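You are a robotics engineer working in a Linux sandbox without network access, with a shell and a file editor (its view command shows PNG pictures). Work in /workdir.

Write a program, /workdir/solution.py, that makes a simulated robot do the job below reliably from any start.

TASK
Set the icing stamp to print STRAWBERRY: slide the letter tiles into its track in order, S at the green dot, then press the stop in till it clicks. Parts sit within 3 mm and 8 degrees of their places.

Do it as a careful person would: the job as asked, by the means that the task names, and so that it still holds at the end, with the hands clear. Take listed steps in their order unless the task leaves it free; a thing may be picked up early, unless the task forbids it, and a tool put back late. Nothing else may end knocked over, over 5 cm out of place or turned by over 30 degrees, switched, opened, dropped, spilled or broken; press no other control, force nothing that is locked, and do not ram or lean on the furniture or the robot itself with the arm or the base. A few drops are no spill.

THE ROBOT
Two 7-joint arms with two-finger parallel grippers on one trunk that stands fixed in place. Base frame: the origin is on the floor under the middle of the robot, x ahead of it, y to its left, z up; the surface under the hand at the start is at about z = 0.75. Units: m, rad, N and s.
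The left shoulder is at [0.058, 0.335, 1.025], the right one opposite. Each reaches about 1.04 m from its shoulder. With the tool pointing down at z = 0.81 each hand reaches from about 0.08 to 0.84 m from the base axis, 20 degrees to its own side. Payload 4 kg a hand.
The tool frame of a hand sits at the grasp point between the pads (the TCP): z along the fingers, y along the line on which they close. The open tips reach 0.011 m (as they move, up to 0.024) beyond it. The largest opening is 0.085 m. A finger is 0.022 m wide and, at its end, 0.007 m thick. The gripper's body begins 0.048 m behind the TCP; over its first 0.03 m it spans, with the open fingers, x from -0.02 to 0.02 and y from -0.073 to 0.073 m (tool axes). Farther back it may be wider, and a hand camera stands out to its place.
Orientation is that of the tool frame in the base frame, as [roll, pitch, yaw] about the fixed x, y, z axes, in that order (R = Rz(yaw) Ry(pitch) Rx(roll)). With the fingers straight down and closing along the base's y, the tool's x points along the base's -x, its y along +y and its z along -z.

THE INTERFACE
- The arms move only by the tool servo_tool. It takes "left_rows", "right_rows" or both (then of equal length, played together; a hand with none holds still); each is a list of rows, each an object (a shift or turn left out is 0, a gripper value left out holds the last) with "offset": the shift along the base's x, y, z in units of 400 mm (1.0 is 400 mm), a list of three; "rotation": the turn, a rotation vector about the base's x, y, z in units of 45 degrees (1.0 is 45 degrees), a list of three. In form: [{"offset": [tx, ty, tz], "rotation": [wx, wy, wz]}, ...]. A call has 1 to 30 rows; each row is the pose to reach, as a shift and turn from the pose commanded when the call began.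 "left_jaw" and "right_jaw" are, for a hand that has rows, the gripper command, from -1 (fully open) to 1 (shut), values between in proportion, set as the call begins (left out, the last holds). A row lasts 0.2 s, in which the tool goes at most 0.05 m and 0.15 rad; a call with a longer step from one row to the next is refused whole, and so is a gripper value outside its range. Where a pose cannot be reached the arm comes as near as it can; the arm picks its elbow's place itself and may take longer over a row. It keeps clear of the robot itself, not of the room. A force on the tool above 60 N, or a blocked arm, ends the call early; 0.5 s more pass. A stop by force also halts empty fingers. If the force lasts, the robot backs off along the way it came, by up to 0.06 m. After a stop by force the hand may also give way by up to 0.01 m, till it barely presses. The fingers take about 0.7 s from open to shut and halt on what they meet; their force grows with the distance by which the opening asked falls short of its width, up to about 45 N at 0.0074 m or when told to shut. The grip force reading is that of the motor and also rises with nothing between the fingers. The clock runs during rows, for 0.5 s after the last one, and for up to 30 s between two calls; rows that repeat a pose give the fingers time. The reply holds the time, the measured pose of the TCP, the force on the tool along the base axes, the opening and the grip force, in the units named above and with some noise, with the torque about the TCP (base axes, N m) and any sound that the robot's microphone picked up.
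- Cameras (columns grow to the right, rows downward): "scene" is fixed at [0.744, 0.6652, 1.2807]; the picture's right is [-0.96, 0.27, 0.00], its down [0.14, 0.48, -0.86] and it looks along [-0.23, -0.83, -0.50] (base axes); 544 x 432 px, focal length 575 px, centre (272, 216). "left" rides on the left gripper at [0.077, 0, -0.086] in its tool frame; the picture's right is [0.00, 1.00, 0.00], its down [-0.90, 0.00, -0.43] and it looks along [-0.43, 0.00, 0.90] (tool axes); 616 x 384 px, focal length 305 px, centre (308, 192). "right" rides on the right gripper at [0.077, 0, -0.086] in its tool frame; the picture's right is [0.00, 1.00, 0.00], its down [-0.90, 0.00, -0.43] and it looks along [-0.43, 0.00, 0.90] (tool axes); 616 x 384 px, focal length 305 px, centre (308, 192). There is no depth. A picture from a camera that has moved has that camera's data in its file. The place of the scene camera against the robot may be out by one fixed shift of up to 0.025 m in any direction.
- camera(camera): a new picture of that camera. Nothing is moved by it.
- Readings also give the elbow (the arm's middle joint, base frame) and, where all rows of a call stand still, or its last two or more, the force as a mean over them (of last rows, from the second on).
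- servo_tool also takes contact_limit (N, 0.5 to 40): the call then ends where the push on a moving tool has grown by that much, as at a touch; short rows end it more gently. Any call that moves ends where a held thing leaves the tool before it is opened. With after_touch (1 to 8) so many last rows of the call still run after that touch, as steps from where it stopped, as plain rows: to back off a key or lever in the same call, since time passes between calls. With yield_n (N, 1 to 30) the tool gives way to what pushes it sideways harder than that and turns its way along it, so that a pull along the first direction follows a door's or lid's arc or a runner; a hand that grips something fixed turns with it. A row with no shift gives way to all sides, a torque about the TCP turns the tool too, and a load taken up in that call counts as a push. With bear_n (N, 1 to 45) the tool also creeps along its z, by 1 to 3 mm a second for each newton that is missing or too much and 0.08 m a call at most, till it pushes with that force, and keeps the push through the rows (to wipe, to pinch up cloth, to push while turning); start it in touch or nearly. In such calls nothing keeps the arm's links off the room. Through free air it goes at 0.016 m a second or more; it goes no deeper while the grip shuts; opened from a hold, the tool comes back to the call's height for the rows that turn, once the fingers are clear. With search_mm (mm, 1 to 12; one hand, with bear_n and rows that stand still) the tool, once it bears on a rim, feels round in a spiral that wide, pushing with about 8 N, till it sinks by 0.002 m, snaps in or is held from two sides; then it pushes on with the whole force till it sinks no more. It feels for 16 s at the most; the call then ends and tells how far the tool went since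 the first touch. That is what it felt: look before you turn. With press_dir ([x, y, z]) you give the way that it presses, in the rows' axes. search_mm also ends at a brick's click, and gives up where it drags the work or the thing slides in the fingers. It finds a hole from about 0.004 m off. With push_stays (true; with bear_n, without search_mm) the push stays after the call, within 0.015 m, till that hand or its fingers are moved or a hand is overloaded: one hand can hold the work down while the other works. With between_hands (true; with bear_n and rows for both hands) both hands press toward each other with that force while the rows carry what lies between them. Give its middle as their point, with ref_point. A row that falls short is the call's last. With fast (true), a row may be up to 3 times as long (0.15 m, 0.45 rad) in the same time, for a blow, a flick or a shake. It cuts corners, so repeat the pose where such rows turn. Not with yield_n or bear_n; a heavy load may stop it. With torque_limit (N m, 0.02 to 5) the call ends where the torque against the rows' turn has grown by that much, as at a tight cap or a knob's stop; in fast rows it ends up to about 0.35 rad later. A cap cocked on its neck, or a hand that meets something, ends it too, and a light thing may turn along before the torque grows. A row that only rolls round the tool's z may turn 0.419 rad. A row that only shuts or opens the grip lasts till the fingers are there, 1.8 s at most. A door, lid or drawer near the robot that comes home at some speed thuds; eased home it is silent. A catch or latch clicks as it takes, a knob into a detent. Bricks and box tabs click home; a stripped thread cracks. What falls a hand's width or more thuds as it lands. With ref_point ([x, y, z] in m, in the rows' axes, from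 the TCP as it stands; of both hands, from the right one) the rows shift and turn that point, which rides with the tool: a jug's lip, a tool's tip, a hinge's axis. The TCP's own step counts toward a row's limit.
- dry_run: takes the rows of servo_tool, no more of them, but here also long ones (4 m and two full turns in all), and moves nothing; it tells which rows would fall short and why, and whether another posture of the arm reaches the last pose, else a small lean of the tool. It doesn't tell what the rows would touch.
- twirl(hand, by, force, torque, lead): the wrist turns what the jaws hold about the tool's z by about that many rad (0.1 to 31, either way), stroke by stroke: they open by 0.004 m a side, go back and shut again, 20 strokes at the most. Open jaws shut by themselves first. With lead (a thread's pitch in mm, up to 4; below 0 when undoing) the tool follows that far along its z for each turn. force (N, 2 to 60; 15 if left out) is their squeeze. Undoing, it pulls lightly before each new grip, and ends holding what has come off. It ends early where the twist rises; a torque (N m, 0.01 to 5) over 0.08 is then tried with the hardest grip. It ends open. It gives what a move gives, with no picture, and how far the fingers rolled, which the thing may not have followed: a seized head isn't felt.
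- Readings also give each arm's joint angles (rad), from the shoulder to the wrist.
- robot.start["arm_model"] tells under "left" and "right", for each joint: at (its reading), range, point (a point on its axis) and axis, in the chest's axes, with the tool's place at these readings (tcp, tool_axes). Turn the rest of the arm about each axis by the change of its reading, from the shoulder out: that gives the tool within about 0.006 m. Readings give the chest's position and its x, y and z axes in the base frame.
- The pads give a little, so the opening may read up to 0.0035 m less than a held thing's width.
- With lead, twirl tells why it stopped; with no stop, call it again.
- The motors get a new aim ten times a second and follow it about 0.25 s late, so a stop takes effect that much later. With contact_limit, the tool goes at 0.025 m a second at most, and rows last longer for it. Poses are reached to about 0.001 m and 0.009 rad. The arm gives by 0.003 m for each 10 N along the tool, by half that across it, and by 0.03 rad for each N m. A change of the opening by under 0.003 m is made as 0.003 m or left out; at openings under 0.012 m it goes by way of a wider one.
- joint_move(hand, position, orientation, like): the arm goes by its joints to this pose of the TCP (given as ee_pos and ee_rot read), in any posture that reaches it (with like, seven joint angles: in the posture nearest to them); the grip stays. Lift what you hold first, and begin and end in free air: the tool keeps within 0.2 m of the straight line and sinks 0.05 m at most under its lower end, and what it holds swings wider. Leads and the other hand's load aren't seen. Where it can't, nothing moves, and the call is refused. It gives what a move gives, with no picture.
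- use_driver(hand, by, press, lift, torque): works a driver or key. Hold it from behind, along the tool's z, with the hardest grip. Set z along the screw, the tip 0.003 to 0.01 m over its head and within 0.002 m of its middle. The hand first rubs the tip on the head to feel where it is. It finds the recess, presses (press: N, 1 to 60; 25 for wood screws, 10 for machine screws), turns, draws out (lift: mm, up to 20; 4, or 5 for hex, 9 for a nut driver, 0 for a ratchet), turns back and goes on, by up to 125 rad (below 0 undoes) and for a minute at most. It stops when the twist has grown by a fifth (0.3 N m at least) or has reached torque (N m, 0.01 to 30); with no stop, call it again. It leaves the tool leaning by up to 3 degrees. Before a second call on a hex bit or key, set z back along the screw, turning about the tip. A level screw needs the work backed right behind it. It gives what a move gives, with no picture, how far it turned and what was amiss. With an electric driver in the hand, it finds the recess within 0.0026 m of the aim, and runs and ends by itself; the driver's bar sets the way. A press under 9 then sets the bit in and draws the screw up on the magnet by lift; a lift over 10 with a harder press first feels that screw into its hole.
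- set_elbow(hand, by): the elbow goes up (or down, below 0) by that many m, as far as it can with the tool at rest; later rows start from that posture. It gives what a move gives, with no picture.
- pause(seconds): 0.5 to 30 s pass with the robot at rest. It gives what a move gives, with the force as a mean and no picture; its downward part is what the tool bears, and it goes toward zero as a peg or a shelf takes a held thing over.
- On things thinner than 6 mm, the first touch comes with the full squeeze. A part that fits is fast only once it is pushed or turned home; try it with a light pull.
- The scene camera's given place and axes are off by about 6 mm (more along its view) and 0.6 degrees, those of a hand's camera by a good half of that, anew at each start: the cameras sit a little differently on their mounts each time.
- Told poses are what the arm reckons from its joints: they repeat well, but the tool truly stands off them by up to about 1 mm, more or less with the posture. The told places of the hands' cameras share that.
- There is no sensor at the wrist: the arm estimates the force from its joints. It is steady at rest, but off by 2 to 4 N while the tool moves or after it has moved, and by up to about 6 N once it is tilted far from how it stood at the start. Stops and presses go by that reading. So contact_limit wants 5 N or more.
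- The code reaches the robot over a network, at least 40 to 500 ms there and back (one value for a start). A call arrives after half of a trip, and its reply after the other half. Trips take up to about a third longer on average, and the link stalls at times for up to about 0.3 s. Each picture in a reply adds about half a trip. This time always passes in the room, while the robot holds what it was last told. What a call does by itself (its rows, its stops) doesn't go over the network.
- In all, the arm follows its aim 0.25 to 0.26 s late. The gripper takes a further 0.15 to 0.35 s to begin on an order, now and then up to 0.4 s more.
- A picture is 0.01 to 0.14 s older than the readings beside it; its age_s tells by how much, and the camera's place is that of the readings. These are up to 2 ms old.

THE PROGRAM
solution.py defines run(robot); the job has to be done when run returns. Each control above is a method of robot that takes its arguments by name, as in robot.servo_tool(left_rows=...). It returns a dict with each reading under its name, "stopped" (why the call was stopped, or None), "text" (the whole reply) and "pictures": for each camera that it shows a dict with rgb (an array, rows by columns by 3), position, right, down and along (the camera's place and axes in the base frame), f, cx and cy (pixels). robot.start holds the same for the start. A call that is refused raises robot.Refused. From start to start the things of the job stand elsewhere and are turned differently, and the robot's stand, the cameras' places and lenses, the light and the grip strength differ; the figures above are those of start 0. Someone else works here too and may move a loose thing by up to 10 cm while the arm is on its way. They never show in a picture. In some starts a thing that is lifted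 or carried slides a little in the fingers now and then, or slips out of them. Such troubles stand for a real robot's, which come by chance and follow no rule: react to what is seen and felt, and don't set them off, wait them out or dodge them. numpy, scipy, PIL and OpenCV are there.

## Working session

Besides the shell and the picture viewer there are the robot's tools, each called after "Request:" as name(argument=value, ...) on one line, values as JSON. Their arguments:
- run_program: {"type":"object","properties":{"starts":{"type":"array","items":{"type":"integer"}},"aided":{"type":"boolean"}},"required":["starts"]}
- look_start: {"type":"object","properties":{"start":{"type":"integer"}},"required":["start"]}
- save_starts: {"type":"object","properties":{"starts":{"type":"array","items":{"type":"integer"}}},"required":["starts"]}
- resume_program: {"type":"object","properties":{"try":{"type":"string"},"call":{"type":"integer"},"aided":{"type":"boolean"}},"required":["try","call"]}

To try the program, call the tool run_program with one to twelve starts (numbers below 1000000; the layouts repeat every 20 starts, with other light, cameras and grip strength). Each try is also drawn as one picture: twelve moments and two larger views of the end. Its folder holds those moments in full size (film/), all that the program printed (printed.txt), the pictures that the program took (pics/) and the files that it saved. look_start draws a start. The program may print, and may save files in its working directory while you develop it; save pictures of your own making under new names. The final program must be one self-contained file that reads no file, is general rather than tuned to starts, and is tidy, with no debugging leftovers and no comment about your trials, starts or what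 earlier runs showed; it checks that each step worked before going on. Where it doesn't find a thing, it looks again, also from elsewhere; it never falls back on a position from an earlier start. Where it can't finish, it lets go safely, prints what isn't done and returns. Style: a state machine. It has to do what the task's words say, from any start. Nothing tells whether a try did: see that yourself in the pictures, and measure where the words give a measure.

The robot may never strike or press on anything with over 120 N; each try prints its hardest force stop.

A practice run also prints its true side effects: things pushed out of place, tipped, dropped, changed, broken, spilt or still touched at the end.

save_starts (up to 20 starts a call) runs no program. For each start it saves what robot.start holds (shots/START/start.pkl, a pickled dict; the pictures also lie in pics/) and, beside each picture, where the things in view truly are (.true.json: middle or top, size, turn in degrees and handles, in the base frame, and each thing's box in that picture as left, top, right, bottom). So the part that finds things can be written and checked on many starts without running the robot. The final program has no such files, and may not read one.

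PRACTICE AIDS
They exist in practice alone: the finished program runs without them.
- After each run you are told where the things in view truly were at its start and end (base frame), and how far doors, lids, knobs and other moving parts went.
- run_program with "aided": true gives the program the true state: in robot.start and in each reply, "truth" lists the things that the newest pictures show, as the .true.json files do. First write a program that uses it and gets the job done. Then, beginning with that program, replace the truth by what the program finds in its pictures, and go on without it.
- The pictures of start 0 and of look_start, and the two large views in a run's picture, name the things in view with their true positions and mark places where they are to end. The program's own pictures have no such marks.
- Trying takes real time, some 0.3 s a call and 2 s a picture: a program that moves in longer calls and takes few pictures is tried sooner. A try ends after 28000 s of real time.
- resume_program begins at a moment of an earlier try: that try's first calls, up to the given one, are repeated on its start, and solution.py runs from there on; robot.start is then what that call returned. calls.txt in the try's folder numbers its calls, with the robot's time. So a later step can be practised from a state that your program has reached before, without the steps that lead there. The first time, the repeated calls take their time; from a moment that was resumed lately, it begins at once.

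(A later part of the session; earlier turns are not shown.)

Request:
run_program(starts=[54,56,57,58,59,60,63,64,65,67,72,75], aided=true)

```text
start 54: the program ran to its end; ended at 452 s after 298 calls; force stops 0; side effects: none; picture: runs/030_start54/film.png
truly, at the start (base frame, m): icing stamp middle [0.724, 0.085, 0.767], turned -95.0 degrees; letter s tile middle [0.624, 0.063, 0.762], turned -92.0 degrees; letter t tile middle [0.589, 0.191, 0.762], turned -162.0 degrees; letter r tile middle [0.587, 0.007, 0.762], turned -83.0 degrees; letter a tile middle [0.657, 0.186, 0.762], turned -63.0 degrees; letter w tile middle [0.534, -0.007, 0.762], turned 11.0 degrees; letter b tile middle [0.57, 0.256, 0.762], turned -85.0 degrees; letter e tile middle [0.645, -0.018, 0.762], turned -66.0 degrees; letter r tile middle [0.575, 0.058, 0.762], turned -46.0 degrees; letter r tile middle [0.643, 0.115, 0.762], turned -94.0 degrees; letter y tile middle [0.651, -0.135, 0.762], turned 125.0 degrees; end stop middle [0.644, -0.078, 0.76], turned 14.0 degrees; icing scraper middle [0.658, 0.3, 0.756], turned -82.0 degrees; strawberry middle [0.691, 0.557, 0.767], turned 172.0 degrees; strawberry middle [0.66, 0.602, 0.77], turned -80.0 degrees; side plate middle [0.7, 0.6, 0.76], turned -90.0 degrees
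truly, at the end (base frame, m): icing stamp middle [0.722, 0.086, 0.767], turned -94.0 degrees; letter s tile middle [0.715, -0.012, 0.782], turned -91.0 degrees; letter t tile middle [0.716, 0.008, 0.782], turned -91.0 degrees; letter r tile middle [0.725, 0.127, 0.782], turned -91.0 degrees; letter a tile middle [0.719, 0.048, 0.782], turned -91.0 degrees; letter w tile middle [0.721, 0.068, 0.782], turned -91.0 degrees; letter b tile middle [0.722, 0.087, 0.782], turned -91.0 degrees; letter e tile middle [0.724, 0.107, 0.782], turned -91.0 degrees; letter r tile middle [0.727, 0.147, 0.782], turned -91.0 degrees; letter r tile middle [0.718, 0.028, 0.782], turned -91.0 degrees; letter y tile middle [0.728, 0.167, 0.782], turned -91.0 degrees; end stop middle [0.73, 0.191, 0.781], turned -4.0 degrees; icing scraper middle [0.658, 0.3, 0.756], turned -82.0 degrees
truly, parts that move: front carrier clip turns from 0 (shut) to 168 (open) degrees: 166 at the start, 166 to 166 on the way, 166 at the end; turntable platter turns from 0 (shut) to 360 (open) degrees: 0 at the start, 0 to 0 on the way, 0 at the end
Done: the track reads STRAWBERRY from the green dot, and the stop has clicked.
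clock 452.2 pics 56

start 56: the program ran to its end; ended at 503 s after 350 calls; force stops 0; side effects: none; picture: runs/030_start56/film.png
truly, at the start (base frame, m): icing stamp middle [0.718, -0.065, 0.767], turned -96.0 degrees; letter s tile middle [0.649, -0.067, 0.762], turned -90.0 degrees; letter t tile middle [0.562, 0.027, 0.762], turned -57.0 degrees; letter r tile middle [0.643, -0.211, 0.762], turned -84.0 degrees; letter a tile middle [0.627, 0.028, 0.762], turned 89.0 degrees; letter w tile middle [0.568, -0.142, 0.762], turned -91.0 degrees; letter b tile middle [0.563, 0.077, 0.762], turned 27.0 degrees; letter e tile middle [0.649, -0.122, 0.762], turned 98.0 degrees; letter r tile middle [0.584, -0.07, 0.762], turned -157.0 degrees; letter r tile middle [0.644, -0.018, 0.762], turned -102.0 degrees; letter y tile middle [0.556, -0.215, 0.762], turned -15.0 degrees; end stop middle [0.587, -0.299, 0.76], turned 59.0 degrees; icing scraper middle [0.658, 0.15, 0.756], turned -82.0 degrees; icing spatula middle [0.859, -0.245, 0.764], turned 2.0 degrees; strawberry middle [0.691, 0.407, 0.767], turned 172.0 degrees; strawberry middle [0.66, 0.452, 0.77], turned -80.0 degrees
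truly, at the end (base frame, m): icing stamp middle [0.775, -0.031, 0.767], turned -89.0 degrees; letter s tile middle [0.777, -0.129, 0.782], turned -87.0 degrees; letter t tile middle [0.776, -0.109, 0.782], turned -87.0 degrees; letter r tile middle [0.775, 0.01, 0.782], turned -87.0 degrees; letter a tile middle [0.776, -0.069, 0.782], turned -87.0 degrees; letter w tile middle [0.776, -0.05, 0.782], turned -87.0 degrees; letter b tile middle [0.775, -0.03, 0.782], turned -87.0 degrees; letter e tile middle [0.775, -0.01, 0.782], turned -87.0 degrees; letter r tile middle [0.776, -0.089, 0.782], turned -87.0 degrees; letter r tile middle [0.775, 0.03, 0.782], turned -87.0 degrees; letter y tile middle [0.775, 0.05, 0.782], turned -87.0 degrees; end stop middle [0.774, 0.074, 0.781], turned 90.0 degrees; strawberry middle [0.66, 0.452, 0.77], turned -80.0 degrees; side plate middle [0.7, 0.45, 0.76], turned -90.0 degrees; strawberry middle [0.691, 0.407, 0.767], turned 172.0 degrees
truly, parts that move: front carrier clip turns from 0 (shut) to 168 (open) degrees: 166 at the start, 166 to 166 on the way, 166 at the end
Done: the track reads STRAWBERRY from the green dot, and the stop has clicked.
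clock 502.9 pics 64

start 57: the program ran to its end; ended at 432 s after 302 calls; force stops 0; side effects: none; picture: runs/030_start57/film.png
truly, at the start (base frame, m): icing stamp middle [0.744, 0.121, 0.767], turned -89.0 degrees; letter s tile middle [0.653, 0.165, 0.762], turned -103.0 degrees; letter t tile middle [0.543, 0.163, 0.762], turned -75.0 degrees; letter r tile middle [0.543, -0.024, 0.762], turned 60.0 degrees; letter a tile middle [0.748, 0.283, 0.762], turned -90.0 degrees; letter w tile middle [0.531, 0.054, 0.762], turned -45.0 degrees; letter b tile middle [0.661, 0.232, 0.762], turned -47.0 degrees; letter e tile middle [0.673, 0.023, 0.762], turned -162.0 degrees; letter r tile middle [0.57, 0.113, 0.762], turned -116.0 degrees; letter r tile middle [0.681, 0.106, 0.762], turned -128.0 degrees; letter y tile middle [0.587, 0.06, 0.762], turned -172.0 degrees; end stop middle [0.624, -0.095, 0.76], turned -71.0 degrees; icing spatula middle [0.859, -0.045, 0.764], turned 2.0 degrees; icing scraper middle [0.657, 0.35, 0.756], turned -82.0 degrees
truly, at the end (base frame, m): icing stamp middle [0.74, 0.122, 0.767], turned -87.0 degrees; letter s tile middle [0.745, 0.023, 0.782], turned -85.0 degrees; letter t tile middle [0.744, 0.043, 0.782], turned -85.0 degrees; letter r tile middle [0.737, 0.182, 0.782], turned -85.0 degrees; letter a tile middle [0.742, 0.083, 0.782], turned -85.0 degrees; letter w tile middle [0.741, 0.103, 0.782], turned -85.0 degrees; letter b tile middle [0.74, 0.123, 0.782], turned -85.0 degrees; letter e tile middle [0.739, 0.143, 0.782], turned -85.0 degrees; letter r tile middle [0.743, 0.063, 0.782], turned -85.0 degrees; letter r tile middle [0.738, 0.162, 0.782], turned -85.0 degrees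; letter y tile middle [0.736, 0.202, 0.782], turned -85.0 degrees; end stop middle [0.735, 0.227, 0.781], turned 2.0 degrees; icing scraper middle [0.657, 0.35, 0.756], turned -82.0 degrees
truly, parts that move: front carrier clip turns from 0 (shut) to 168 (open) degrees: 166 at the start, 166 to 166 on the way, 166 at the end; turntable platter turns from 0 (shut) to 360 (open) degrees: 0 at the start, 0 to 0 on the way, 0 at the end
Done: the track reads STRAWBERRY from the green dot, and the stop has clicked.
clock 432.4 pics 56

start 58: the program ran to its end; ended at 472 s after 325 calls; force stops 0; side effects: none; picture: runs/030_start58/film.png
truly, at the start (base frame, m): icing stamp middle [0.784, 0.038, 0.767], turned -105.0 degrees; letter s tile middle [0.692, 0.011, 0.762], turned -84.0 degrees; letter t tile middle [0.607, 0.084, 0.762], turned -64.0 degrees; letter r tile middle [0.634, -0.113, 0.762], turned 147.0 degrees; letter a tile middle [0.691, 0.14, 0.762], turned -70.0 degrees; letter w tile middle [0.53, 0.053, 0.762], turned -67.0 degrees; letter b tile middle [0.573, 0.153, 0.762], turned 156.0 degrees; letter e tile middle [0.604, -0.054, 0.762], turned -86.0 degrees; letter r tile middle [0.693, 0.073, 0.762], turned -59.0 degrees; letter r tile middle [0.681, -0.047, 0.762], turned -63.0 degrees; letter y tile middle [0.577, -0.102, 0.762], turned 138.0 degrees; end stop middle [0.602, -0.188, 0.76], turned 73.0 degrees; icing scraper middle [0.658, 0.25, 0.756], turned -82.0 degrees; icing spatula middle [0.859, -0.145, 0.764], turned 2.0 degrees; front carrier clip middle [0.861, 0.16, 0.82], turned to 166.0 degrees (shut 0.0, open 168.0); strawberry middle [0.691, 0.507, 0.767], turned 172.0 degrees
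truly, at the end (base frame, m): icing stamp middle [0.782, 0.039, 0.767], turned -104.0 degrees; letter s tile middle [0.757, -0.056, 0.782], turned -102.0 degrees; letter t tile middle [0.762, -0.037, 0.782], turned -102.0 degrees; letter r tile middle [0.797, 0.098, 0.782], turned -102.0 degrees; letter a tile middle [0.772, 0.001, 0.782], turned -102.0 degrees; letter w tile middle [0.777, 0.021, 0.782], turned -102.0 degrees; letter b tile middle [0.782, 0.04, 0.782], turned -102.0 degrees; letter e tile middle [0.787, 0.059, 0.782], turned -102.0 degrees; letter r tile middle [0.767, -0.018, 0.782], turned -102.0 degrees; letter r tile middle [0.792, 0.079, 0.782], turned -102.0 degrees; letter y tile middle [0.802, 0.117, 0.782], turned -102.0 degrees; end stop middle [0.808, 0.141, 0.781], turned 76.0 degrees
truly, parts that move: front carrier clip turns from 0 (shut) to 168 (open) degrees: 166 at the start, 166 to 166 on the way, 166 at the end
Done: the track reads STRAWBERRY from the green dot, and the stop has clicked.
clock 472.0 pics 59

start 59: the program ran to its end; ended at 558 s after 379 calls; force stops 0; side effects: none; picture: runs/030_start59/film.png
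truly, at the start (base frame, m): icing stamp middle [0.803, 0.136, 0.767], turned 89.0 degrees; letter s tile middle [0.691, 0.189, 0.762], turned -89.0 degrees; letter t tile middle [0.648, 0.15, 0.762], turned -100.0 degrees; letter r tile middle [0.68, -0.005, 0.762], turned -80.0 degrees; letter a tile middle [0.707, 0.241, 0.762], turned -80.0 degrees; letter w tile middle [0.582, 0.148, 0.762], turned 135.0 degrees; letter b tile middle [0.614, 0.236, 0.762], turned 69.0 degrees; letter e tile middle [0.731, 0.08, 0.762], turned -134.0 degrees; letter r tile middle [0.622, 0.085, 0.762], turned -167.0 degrees; letter r tile middle [0.732, 0.149, 0.762], turned -6.0 degrees; letter y tile middle [0.585, 0.011, 0.762], turned -101.0 degrees; end stop middle [0.629, 0.022, 0.76], turned -173.0 degrees; icing scraper middle [0.708, 0.35, 0.756], turned -82.0 degrees
truly, at the end (base frame, m): icing stamp middle [0.799, 0.137, 0.767], turned 88.0 degrees; letter s tile middle [0.803, 0.234, 0.782], turned 86.0 degrees; letter t tile middle [0.802, 0.215, 0.782], turned 86.0 degrees; letter r tile middle [0.797, 0.075, 0.782], turned 86.0 degrees; letter a tile middle [0.801, 0.175, 0.782], turned 86.0 degrees; letter w tile middle [0.8, 0.155, 0.782], turned 86.0 degrees; letter b tile middle [0.8, 0.135, 0.782], turned 86.0 degrees; letter e tile middle [0.799, 0.115, 0.782], turned 86.0 degrees; letter r tile middle [0.798, 0.095, 0.782], turned 86.0 degrees; letter r tile middle [0.802, 0.195, 0.782], turned 86.0 degrees; letter y tile middle [0.797, 0.055, 0.782], turned 86.0 degrees; end stop middle [0.796, 0.031, 0.781], turned 177.0 degrees; strawberry middle [0.71, 0.652, 0.77], turned -80.0 degrees; strawberry middle [0.741, 0.607, 0.767], turned 172.0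 degrees; side plate middle [0.75, 0.65, 0.76], turned -90.0 degrees; strawberry middle [0.786, 0.632, 0.772], turned 70.0 degrees
truly, parts that move: front carrier clip turns from 0 (shut) to 168 (open) degrees: 166 at the start, 166 to 166 on the way, 166 at the end
Done: the track reads STRAWBERRY from the green dot, and the stop has clicked.
clock 558.3 pics 66

start 60: the program ran to its end; ended at 595 s after 371 calls; force stops 0; side effects: none; picture: runs/030_start60/film.png
truly, at the start (base frame, m): icing stamp middle [0.727, 0.084, 0.767], turned -98.0 degrees; letter s tile middle [0.655, 0.073, 0.762], turned -91.0 degrees; letter t tile middle [0.537, 0.12, 0.762], turned -79.0 degrees; letter r tile middle [0.581, -0.08, 0.762], turned 15.0 degrees; letter a tile middle [0.633, 0.179, 0.762], turned -84.0 degrees; letter w tile middle [0.554, 0.021, 0.762], turned -45.0 degrees; letter b tile middle [0.546, 0.167, 0.762], turned 118.0 degrees; letter e tile middle [0.635, -0.012, 0.762], turned -54.0 degrees; letter r tile middle [0.565, 0.073, 0.762], turned -96.0 degrees; letter r tile middle [0.653, 0.131, 0.762], turned 32.0 degrees; letter y tile middle [0.651, -0.09, 0.762], turned -85.0 degrees; end stop middle [0.585, -0.141, 0.76], turned 63.0 degrees; icing spatula middle [0.859, -0.095, 0.764], turned 2.0 degrees; icing scraper middle [0.657, 0.3, 0.756], turned -82.0 degrees
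truly, at the end (base frame, m): icing stamp middle [0.725, 0.085, 0.767], turned -97.0 degrees; letter s tile middle [0.712, -0.013, 0.782], turned -95.0 degrees; letter t tile middle [0.715, 0.007, 0.782], turned -95.0 degrees; letter r tile middle [0.732, 0.145, 0.782], turned -95.0 degrees; letter a tile middle [0.72, 0.046, 0.782], turned -95.0 degrees; letter w tile middle [0.722, 0.066, 0.782], turned -95.0 degrees; letter b tile middle [0.725, 0.086, 0.782], turned -95.0 degrees; letter e tile middle [0.727, 0.106, 0.782], turned -95.0 degrees; letter r tile middle [0.717, 0.027, 0.782], turned -95.0 degrees; letter r tile middle [0.73, 0.125, 0.782], turned -95.0 degrees; letter y tile middle [0.735, 0.165, 0.782], turned -95.0 degrees; end stop middle [0.738, 0.189, 0.781], turned 83.0 degrees; icing scraper middle [0.657, 0.3, 0.756], turned -82.0 degrees
truly, parts that move: front carrier clip turns from 0 (shut) to 168 (open) degrees: 166 at the start, 166 to 166 on the way, 166 at the end; turntable platter turns from 0 (shut) to 360 (open) degrees: 0 at the start, 0 to 0 on the way, 0 at the end
Setback with the Y: it does not go into the track
Done: the track reads STRAWBERRY from the green dot, and the stop has clicked.
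clock 595.1 pics 69

start 63: the program ran to its end; ended at 576 s after 352 calls; force stops 0; side effects: none; picture: runs/030_start63/film.png
truly, at the start (base frame, m): icing stamp middle [0.739, -0.066, 0.767], turned -84.0 degrees; letter s tile middle [0.664, -0.182, 0.762], turned -64.0 degrees; letter t tile middle [0.622, -0.083, 0.762], turned -67.0 degrees; letter r tile middle [0.605, -0.244, 0.762], turned 24.0 degrees; letter a tile middle [0.657, 0.03, 0.762], turned 136.0 degrees; letter w tile middle [0.566, -0.131, 0.762], turned 139.0 degrees; letter b tile middle [0.557, 0.014, 0.762], turned -102.0 degrees; letter e tile middle [0.623, -0.13, 0.762], turned -71.0 degrees; letter r tile middle [0.534, -0.057, 0.762], turned -174.0 degrees; letter r tile middle [0.642, -0.018, 0.762], turned -105.0 degrees; letter y tile middle [0.562, -0.183, 0.762], turned 146.0 degrees; end stop middle [0.549, -0.263, 0.76], turned 135.0 degrees; icing scraper middle [0.658, 0.15, 0.756], turned -82.0 degrees; strawberry middle [0.691, 0.407, 0.767], turned 172.0 degrees; strawberry middle [0.66, 0.452, 0.77], turned -80.0 degrees; strawberry puree jug middle [0.835, 0.315, 0.8], turned -30.0 degrees
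truly, at the end (base frame, m): icing stamp middle [0.731, -0.065, 0.767], turned -81.0 degrees; letter s tile middle [0.747, -0.162, 0.782], turned -78.0 degrees; letter t tile middle [0.744, -0.142, 0.782], turned -78.0 degrees; letter r tile middle [0.721, -0.005, 0.782], turned -78.0 degrees; letter a tile middle [0.737, -0.103, 0.782], turned -78.0 degrees; letter w tile middle [0.734, -0.083, 0.782], turned -78.0 degrees; letter b tile middle [0.731, -0.064, 0.782], turned -78.0 degrees; letter e tile middle [0.728, -0.044, 0.782], turned -78.0 degrees; letter r tile middle [0.725, -0.024, 0.782], turned -78.0 degrees; letter r tile middle [0.74, -0.123, 0.782], turned -78.0 degrees; letter y tile middle [0.718, 0.015, 0.782], turned -78.0 degrees; end stop middle [0.714, 0.039, 0.781], turned 100.0 degrees
truly, parts that move: front carrier clip turns from 0 (shut) to 168 (open) degrees: 166 at the start, 166 to 166 on the way, 166 at the end
Done: the track reads STRAWBERRY from the green dot, and the stop has clicked.
clock 575.9 pics 66

start 64: the program ran to its end; ended at 448 s after 316 calls; force stops 0; side effects: none; picture: runs/030_start64/film.png
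truly, at the start (base frame, m): icing stamp middle [0.818, 0.076, 0.767], turned -89.0 degrees; letter s tile middle [0.636, 0.142, 0.762], turned 178.0 degrees; letter t tile middle [0.55, 0.165, 0.762], turned -116.0 degrees; letter r tile middle [0.706, 0.087, 0.762], turned 55.0 degrees; letter a tile middle [0.752, 0.223, 0.762], turned -102.0 degrees; letter w tile middle [0.702, -0.025, 0.762], turned -62.0 degrees; letter b tile middle [0.546, 0.216, 0.762], turned 168.0 degrees; letter e tile middle [0.634, 0.067, 0.762], turned -88.0 degrees; letter r tile middle [0.539, 0.073, 0.762], turned -70.0 degrees; letter r tile middle [0.699, 0.167, 0.762], turned -58.0 degrees; letter y tile middle [0.615, 0.015, 0.762], turned 71.0 degrees; end stop middle [0.575, -0.107, 0.76], turned 39.0 degrees; icing scraper middle [0.658, 0.3, 0.756], turned -82.0 degrees; strawberry middle [0.66, 0.602, 0.77], turned -80.0 degrees; side plate middle [0.7, 0.6, 0.76], turned -90.0 degrees; strawberry puree jug middle [0.835, 0.465, 0.8], turned -30.0 degrees
truly, at the end (base frame, m): icing stamp middle [0.817, 0.077, 0.767], turned -89.0 degrees; letter s tile middle [0.819, -0.022, 0.782], turned -87.0 degrees; letter t tile middle [0.819, -0.002, 0.782], turned -87.0 degrees; letter r tile middle [0.818, 0.018, 0.782], turned -87.0 degrees; letter a tile middle [0.818, 0.038, 0.782], turned -87.0 degrees; letter w tile middle [0.818, 0.058, 0.782], turned -87.0 degrees; letter b tile middle [0.817, 0.078, 0.782], turned -86.0 degrees; letter e tile middle [0.817, 0.098, 0.782], turned -86.0 degrees; letter r tile middle [0.817, 0.118, 0.782], turned -86.0 degrees; letter r tile middle [0.816, 0.137, 0.782], turned -86.0 degrees; letter y tile middle [0.816, 0.157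, 0.782], turned -86.0 degrees; end stop middle [0.815, 0.182, 0.781], turned 91.0 degrees; icing scraper middle [0.658, 0.3, 0.756], turned -82.0 degrees
truly, parts that move: front carrier clip turns from 0 (shut) to 168 (open) degrees: 166 at the start, 166 to 166 on the way, 166 at the end
Done: the track reads STRAWBERRY from the green dot, and the stop has clicked.
clock 447.8 pics 58

start 65: the program ran to its end; ended at 868 s after 571 calls; force stops 0; side effects: none; picture: runs/030_start65/film.png
truly, at the start (base frame, m): icing stamp middle [0.765, -0.026, 0.767], turned 77.0 degrees; letter s tile middle [0.665, -0.029, 0.762], turned -76.0 degrees; letter t tile middle [0.539, 0.0, 0.762], turned 136.0 degrees; letter r tile middle [0.58, -0.125, 0.762], turned -99.0 degrees; letter a tile middle [0.617, 0.085, 0.762], turned 146.0 degrees; letter w tile middle [0.595, -0.064, 0.762], turned -68.0 degrees; letter b tile middle [0.57, 0.148, 0.762], turned -11.0 degrees; letter e tile middle [0.662, -0.078, 0.762], turned -111.0 degrees; letter r tile middle [0.545, -0.07, 0.762], turned -92.0 degrees; letter r tile middle [0.67, 0.046, 0.762], turned -88.0 degrees; letter y tile middle [0.53, -0.141, 0.762], turned -16.0 degrees; end stop middle [0.541, -0.231, 0.76], turned 28.0 degrees; icing scraper middle [0.657, 0.2, 0.756], turned -82.0 degrees; strawberry middle [0.691, 0.457, 0.767], turned 172.0 degrees; front carrier clip middle [0.861, 0.11, 0.82], turned to 166.0 degrees (shut 0.0, open 168.0); strawberry middle [0.66, 0.502, 0.77], turned -80.0 degrees
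truly, at the end (base frame, m): icing stamp middle [0.762, -0.022, 0.767], turned 75.0 degrees; letter s tile middle [0.788, 0.074, 0.782], turned 74.0 degrees; letter t tile middle [0.783, 0.055, 0.782], turned 74.0 degrees; letter r tile middle [0.752, -0.061, 0.782], turned 74.0 degrees; letter a tile middle [0.772, 0.016, 0.782], turned 74.0 degrees; letter w tile middle [0.767, -0.003, 0.782], turned 74.0 degrees; letter b tile middle [0.762, -0.022, 0.782], turned 74.0 degrees; letter e tile middle [0.757, -0.041, 0.782], turned 74.0 degrees; letter r tile middle [0.746, -0.08, 0.782], turned 74.0 degrees; letter r tile middle [0.778, 0.035, 0.782], turned 74.0 degrees; letter y tile middle [0.741, -0.099, 0.782], turned 74.0 degrees; end stop middle [0.734, -0.123, 0.782], turned -15.0 degrees; strawberry middle [0.66, 0.502, 0.77], turned -80.0 degrees; strawberry middle [0.691, 0.457, 0.767], turned 172.0 degrees; side plate middle [0.7, 0.5, 0.76], turned -90.0 degrees
truly, parts that move: front carrier clip turns from 0 (shut) to 168 (open) degrees: 166 at the start, 166 to 166 on the way, 166 at the end
The stop has not sunk into the track; it is taken out again.
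The stop has not sunk into the track; it is taken out again.
The stop has not sunk into the track; it is taken out again.
The stop has not sunk into the track; it is taken out again.
The stop has not sunk into the track; it is taken out again.
The stop has not sunk into the track; it is taken out again.
Not done: the tiles are in the track, but the stop has not clicked.
clock 867.5 pics 92

start 67: the program ran to its end; ended at 527 s after 333 calls; force stops 0; side effects: none; picture: runs/030_start67/film.png
truly, at the start (base frame, m): icing stamp middle [0.785, 0.025, 0.767], turned -96.0 degrees; letter s tile middle [0.639, 0.017, 0.762], turned -91.0 degrees; letter t tile middle [0.615, 0.104, 0.762], turned -20.0 degrees; letter r tile middle [0.657, -0.067, 0.762], turned -123.0 degrees; letter a tile middle [0.708, 0.138, 0.762], turned 169.0 degrees; letter w tile middle [0.599, -0.053, 0.762], turned -99.0 degrees; letter b tile middle [0.598, 0.183, 0.762], turned 105.0 degrees; letter e tile middle [0.679, -0.003, 0.762], turned -5.0 degrees; letter r tile middle [0.715, -0.054, 0.762], turned 122.0 degrees; letter r tile middle [0.719, 0.074, 0.762], turned -106.0 degrees; letter y tile middle [0.61, -0.104, 0.762], turned -173.0 degrees; end stop middle [0.676, -0.117, 0.76], turned 34.0 degrees; icing scraper middle [0.708, 0.25, 0.756], turned -82.0 degrees
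truly, at the end (base frame, m): icing stamp middle [0.783, 0.025, 0.767], turned -95.0 degrees; letter s tile middle [0.774, -0.073, 0.782], turned -93.0 degrees; letter t tile middle [0.776, -0.053, 0.782], turned -93.0 degrees; letter r tile middle [0.787, 0.066, 0.782], turned -93.0 degrees; letter a tile middle [0.78, -0.013, 0.782], turned -93.0 degrees; letter w tile middle [0.782, 0.006, 0.782], turned -93.0 degrees; letter b tile middle [0.783, 0.026, 0.782], turned -93.0 degrees; letter e tile middle [0.785, 0.046, 0.782], turned -93.0 degrees; letter r tile middle [0.789, 0.086, 0.782], turned -93.0 degrees; letter r tile middle [0.778, -0.033, 0.782], turned -93.0 degrees; letter y tile middle [0.791, 0.106, 0.782], turned -93.0 degrees; end stop middle [0.793, 0.13, 0.781], turned 84.0 degrees
truly, parts that move: front carrier clip turns from 0 (shut) to 168 (open) degrees: 166 at the start, 166 to 166 on the way, 166 at the end
Done: the track reads STRAWBERRY from the green dot, and the stop has clicked.
clock 526.9 pics 61

start 72: the program ran to its end; ended at 529 s after 373 calls; force stops 0; side effects: none; picture: runs/030_start72/film.png
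truly, at the start (base frame, m): icing stamp middle [0.687, -0.013, 0.767], turned -89.0 degrees; letter s tile middle [0.634, -0.025, 0.762], turned -90.0 degrees; letter t tile middle [0.59, 0.023, 0.762], turned -40.0 degrees; letter r tile middle [0.611, -0.172, 0.762], turned 130.0 degrees; letter a tile middle [0.748, -0.058, 0.762], turned -102.0 degrees; letter w tile middle [0.553, -0.084, 0.762], turned 162.0 degrees; letter b tile middle [0.541, 0.051, 0.762], turned 26.0 degrees; letter e tile middle [0.616, -0.084, 0.762], turned -66.0 degrees; letter r tile middle [0.535, -0.03, 0.762], turned 94.0 degrees; letter r tile middle [0.741, 0.003, 0.762], turned -98.0 degrees; letter y tile middle [0.534, -0.195, 0.762], turned -19.0 degrees; end stop middle [0.559, -0.135, 0.76], turned 99.0 degrees; icing scraper middle [0.658, 0.2, 0.756], turned -82.0 degrees; front carrier clip middle [0.861, 0.11, 0.82], turned to 166.0 degrees (shut 0.0, open 168.0); strawberry middle [0.691, 0.457, 0.767], turned 172.0 degrees; strawberry puree jug middle [0.835, 0.365, 0.8], turned -30.0 degrees
truly, at the end (base frame, m): icing stamp middle [0.685, -0.012, 0.767], turned -89.0 degrees; letter s tile middle [0.687, -0.111, 0.782], turned -86.0 degrees; letter t tile middle [0.687, -0.091, 0.782], turned -86.0 degrees; letter r tile middle [0.686, -0.071, 0.782], turned -86.0 degrees; letter a tile middle [0.686, -0.051, 0.782], turned -86.0 degrees; letter w tile middle [0.685, -0.031, 0.782], turned -86.0 degrees; letter b tile middle [0.685, -0.011, 0.782], turned -86.0 degrees; letter e tile middle [0.684, 0.009, 0.782], turned -86.0 degrees; letter r tile middle [0.684, 0.029, 0.782], turned -86.0 degrees; letter r tile middle [0.683, 0.049, 0.782], turned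 -86.0 degrees; letter y tile middle [0.683, 0.069, 0.782], turned -86.0 degrees; end stop middle [0.682, 0.093, 0.781], turned 92.0 degrees; strawberry middle [0.66, 0.502, 0.77], turned -80.0 degrees; ramekin middle [0.65, 0.7, 0.773], turned -90.0 degrees; strawberry middle [0.691, 0.457, 0.767], turned 172.0 degrees; side plate middle [0.7, 0.5, 0.76], turned -90.0 degrees
truly, parts that move: front carrier clip turns from 0 (shut) to 168 (open) degrees: 166 at the start, 166 to 166 on the way, 166 at the end
Setback with the Y: the fingers did not close on it
Done: the track reads STRAWBERRY from the green dot, and the stop has clicked.
clock 528.7 pics 70

start 75: the program ran to its end; ended at 547 s after 378 calls; force stops 0; side effects: none; picture: runs/030_start75/film.png
truly, at the start (base frame, m): icing stamp middle [0.721, -0.066, 0.767], turned -88.0 degrees; letter s tile middle [0.653, -0.046, 0.762], turned -78.0 degrees; letter t tile middle [0.532, -0.072, 0.762], turned -100.0 degrees; letter r tile middle [0.621, -0.233, 0.762], turned 143.0 degrees; letter a tile middle [0.594, 0.048, 0.762], turned -89.0 degrees; letter w tile middle [0.579, -0.119, 0.762], turned -76.0 degrees; letter b tile middle [0.545, 0.042, 0.762], turned 18.0 degrees; letter e tile middle [0.778, -0.104, 0.762], turned 35.0 degrees; letter r tile middle [0.578, -0.068, 0.762], turned -81.0 degrees; letter r tile middle [0.635, 0.005, 0.762], turned -5.0 degrees; letter y tile middle [0.651, -0.143, 0.762], turned 10.0 degrees; end stop middle [0.535, -0.275, 0.76], turned 110.0 degrees; icing scraper middle [0.658, 0.15, 0.756], turned -82.0 degrees; strawberry middle [0.691, 0.407, 0.767], turned 172.0 degrees; strawberry middle [0.66, 0.452,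 0.77], turned -80.0 degrees; strawberry puree jug middle [0.835, 0.315, 0.8], turned -30.0 degrees
truly, at the end (base frame, m): icing stamp middle [0.717, -0.065, 0.767], turned -86.0 degrees; letter s tile middle [0.723, -0.164, 0.782], turned -84.0 degrees; letter t tile middle [0.722, -0.144, 0.782], turned -84.0 degrees; letter r tile middle [0.713, -0.004, 0.782], turned -83.0 degrees; letter a tile middle [0.719, -0.104, 0.782], turned -83.0 degrees; letter w tile middle [0.718, -0.084, 0.782], turned -83.0 degrees; letter b tile middle [0.717, -0.064, 0.782], turned -83.0 degrees; letter e tile middle [0.715, -0.044, 0.782], turned -83.0 degrees; letter r tile middle [0.72, -0.124, 0.782], turned -84.0 degrees; letter r tile middle [0.714, -0.024, 0.782], turned -83.0 degrees; letter y tile middle [0.711, 0.015, 0.782], turned -84.0 degrees; end stop middle [0.71, 0.04, 0.781], turned -177.0 degrees
truly, parts that move: front carrier clip turns from 0 (shut) to 168 (open) degrees: 166 at the start, 166 to 166 on the way, 166 at the end
Done: the track reads STRAWBERRY from the green dot, and the stop has clicked.
clock 546.7 pics 66
```

```bash
cd /workdir; ls runs | tail -20; grep -v " pic \|parked\|choose\|inspect" runs/030_start65/trace.txt | tail -80
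```

```text
025_start51
025_start52
025_start53
025_start55
026_start45
027_start45
028_start44
029_start49
030_start54
030_start56
030_start57
030_start58
030_start59
030_start60
030_start63
030_start64
030_start65
030_start67
030_start72
030_start75
 529.6   slid [-96.26  -4.17  37.88] [-1.3, 0.7, 1.8]
 530.5 check_row 
 532.5   row [('E', ([-22.,   0.]), -3), ('R', ([-41.9,  -0.1]), -3), ('R', ([-61.5,  -0.1]), -3), ('Y', ([-97.6,  -0.4]), 0)]
 539.6   pushed [-97.94  -9.48  40.51] [-1.8, -0.3, 5.5]
 542.9   row [('E', ([-21.8,  -0. ]), -3), ('R', ([-41.7,  -0.1]), -3), ('R', ([-61.3,  -0. ]), -3), ('Y', ([-81.2,  -0.5]), -1)]
 547.0 grip stop upright [ 541.69 -230.36] yaw 28 right h -1.08 t 0.45 cost 0.6/0.6
 556.7   width 26.0 [ 542.88 -231.97  768.3 ]
 556.7 insert_stop 
 562.0   held 0.7
 565.9   lowered [-105.18   -1.49   50.29] [0.29 0.31 0.99] [0.9, 2.0, 3.7]
 565.9   settled [-105.18   -1.49   50.29] [0.29 0.31 0.99] [0.9, 2.0, 3.7]
 567.8 check_stop 
 580.0   heights [44.76 44.66]
 580.0 grip stop caught [ 733.69 -126.94] yaw 75 right h 1.31 t 0.45 cost 1.2/0.0 -> [ 0.68 -0.07] h 0.35 c 2.9
 588.6   width 26.0 [ 733.46 -126.74  785.68]
 588.6 put_down 
 599.3   down [674.27 -74.81 765.57] [675.   -75.   765.69] [0.5, 0.6, 2.6] 26.0
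 602.5 search 
 606.1 grip stop upright [675.94 -74.44] yaw 19 right h 0.34 t 0.45 cost 0.0/0.0
 612.1   width 26.0 [678.5  -73.64 768.66]
 612.1 insert_stop 
 616.6   held 1.23
 620.6   lowered [-105.45   -1.64   50.66] [0.21 0.05 1.  ] [-0.6, 1.7, 4.2]
 620.6   settled [-105.45   -1.64   50.66] [0.21 0.05 1.  ] [-0.6, 1.7, 4.2]
 622.5 check_stop 
 635.0   heights [44.71 44.7 ]
 635.0 grip stop caught [ 734.54 -125.68] yaw 75 right h 1.31 t 0.45 cost 1.2/0.0 -> [ 0.65 -0.12] h 0.35 c 2.9
 644.2   width 26.0 [ 734.25 -125.28  785.36]
 644.2 put_down 
 653.5   down [ 649.88 -124.44  765.43] [ 650.  -125.   765.4] [-0.4, 2.0, 2.1] 26.0
 656.7 search 
 660.9 grip stop upright [ 650.09 -123.97] yaw 20 right h 0.36 t 0.45 cost 0.0/0.0
 667.7   width 26.0 [ 651.84 -122.75  768.68]
 667.7 insert_stop 
 672.4   held 0.62
 676.3   lowered [-105.18   -1.35   50.43] [0.   0.38 0.75] [-1.2, 1.6, 3.5]
 676.3   settled [-105.18   -1.35   50.43] [0.   0.38 0.75] [-1.2, 1.6, 3.5]
 678.0 check_stop 
 690.8   heights [44.86 44.86]
 690.8 grip stop caught [ 734.97 -124.64] yaw 75 right h 1.31 t 0.45 cost 1.2/0.0 -> [ 0.68 -0.1 ] h 0.35 c 2.7
 699.6   width 26.0 [ 734.29 -125.02  785.48]
 699.6 put_down 
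 708.8   down [ 675.18 -100.19  765.26] [ 675.   -100.    765.52] [-1.1, 1.4, 2.4] 26.0
 712.0 search 
 715.6 grip stop upright [676.01 -99.6 ] yaw 20 right h 0.35 t 0.45 cost 0.0/0.0
 721.6   width 26.0 [677.81 -99.07 768.63]
 721.6 insert_stop 
 726.3   held 0.77
 730.2   lowered [-105.33   -1.11   50.48] [0.07 0.21 0.85] [-0.9, 0.2, 2.1]
 730.2   settled [-105.33   -1.11   50.48] [0.07 0.21 0.85] [-0.9, 0.2, 2.1]
 732.1 check_stop 
 746.3   heights [44.76 44.86]
 746.3 grip stop caught [ 734.92 -123.94] yaw 75 right h 1.31 t 0.45 cost 1.2/0.0 -> [ 0.68 -0.1 ] h 0.35 c 2.7
 755.0   width 26.0 [ 734.77 -123.91  785.41]
 755.0 put_down 
 764.2   down [674.78 -99.67 766.08] [ 675.  -100.   765.5] [0.7, 1.1, 1.4] 26.0
 767.4 search 
 770.6 grip stop upright [675.32 -99.16] yaw 19 right h 0.34 t 0.45 cost 0.0/0.0
 776.7   width 26.0 [677.24 -98.43 768.68]
 776.7 insert_stop 
 781.2   held 0.65
 785.1   lowered [-105.24   -1.74   50.41] [0.41 0.21 0.73] [0.2, 1.9, 2.2]
 785.1   settled [-105.24   -1.74   50.41] [0.41 0.21 0.73] [0.2, 1.9, 2.2]
 786.8 check_stop 
 799.6   heights [44.82 44.92]
 799.6 grip stop caught [ 735.54 -123.24] yaw 75 right h 1.31 t 0.45 cost 1.2/0.0 -> [ 0.68 -0.1 ] h 0.35 c 2.7
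 808.4   width 26.0 [ 734.68 -123.46  785.61]
 808.4 put_down 
 817.9   down [ 675.16 -100.01  766.31] [ 675.   -100.    765.66] [0.3, 2.4, 2.0] 26.0
 821.1 search 
 824.4 grip stop upright [675.44 -99.83] yaw 20 right h 0.34 t 0.45 cost 0.0/0.0
 830.8   width 26.0 [677.14 -99.49 769.  ]
 830.8 insert_stop 
 835.5   held 0.58
 842.9   lowered [-106.04   -1.24   49.98] [-0.01 -0.5  -0.02] [0.4, 1.6, 2.5]
 846.1   settled [-105.13   -1.21   50.08] [0.19 0.39 0.08] [0.8, 1.8, 1.5]
 848.0 check_stop 
 860.8   heights [44.84 44.86]
 860.8 give_up 
[array([-0.  , -0.78, -2.57, 10.24, -9.  ,  0.96]), array([ 0.3 ,  2.47, -1.05, -2.81, -4.73,  0.57])]
```

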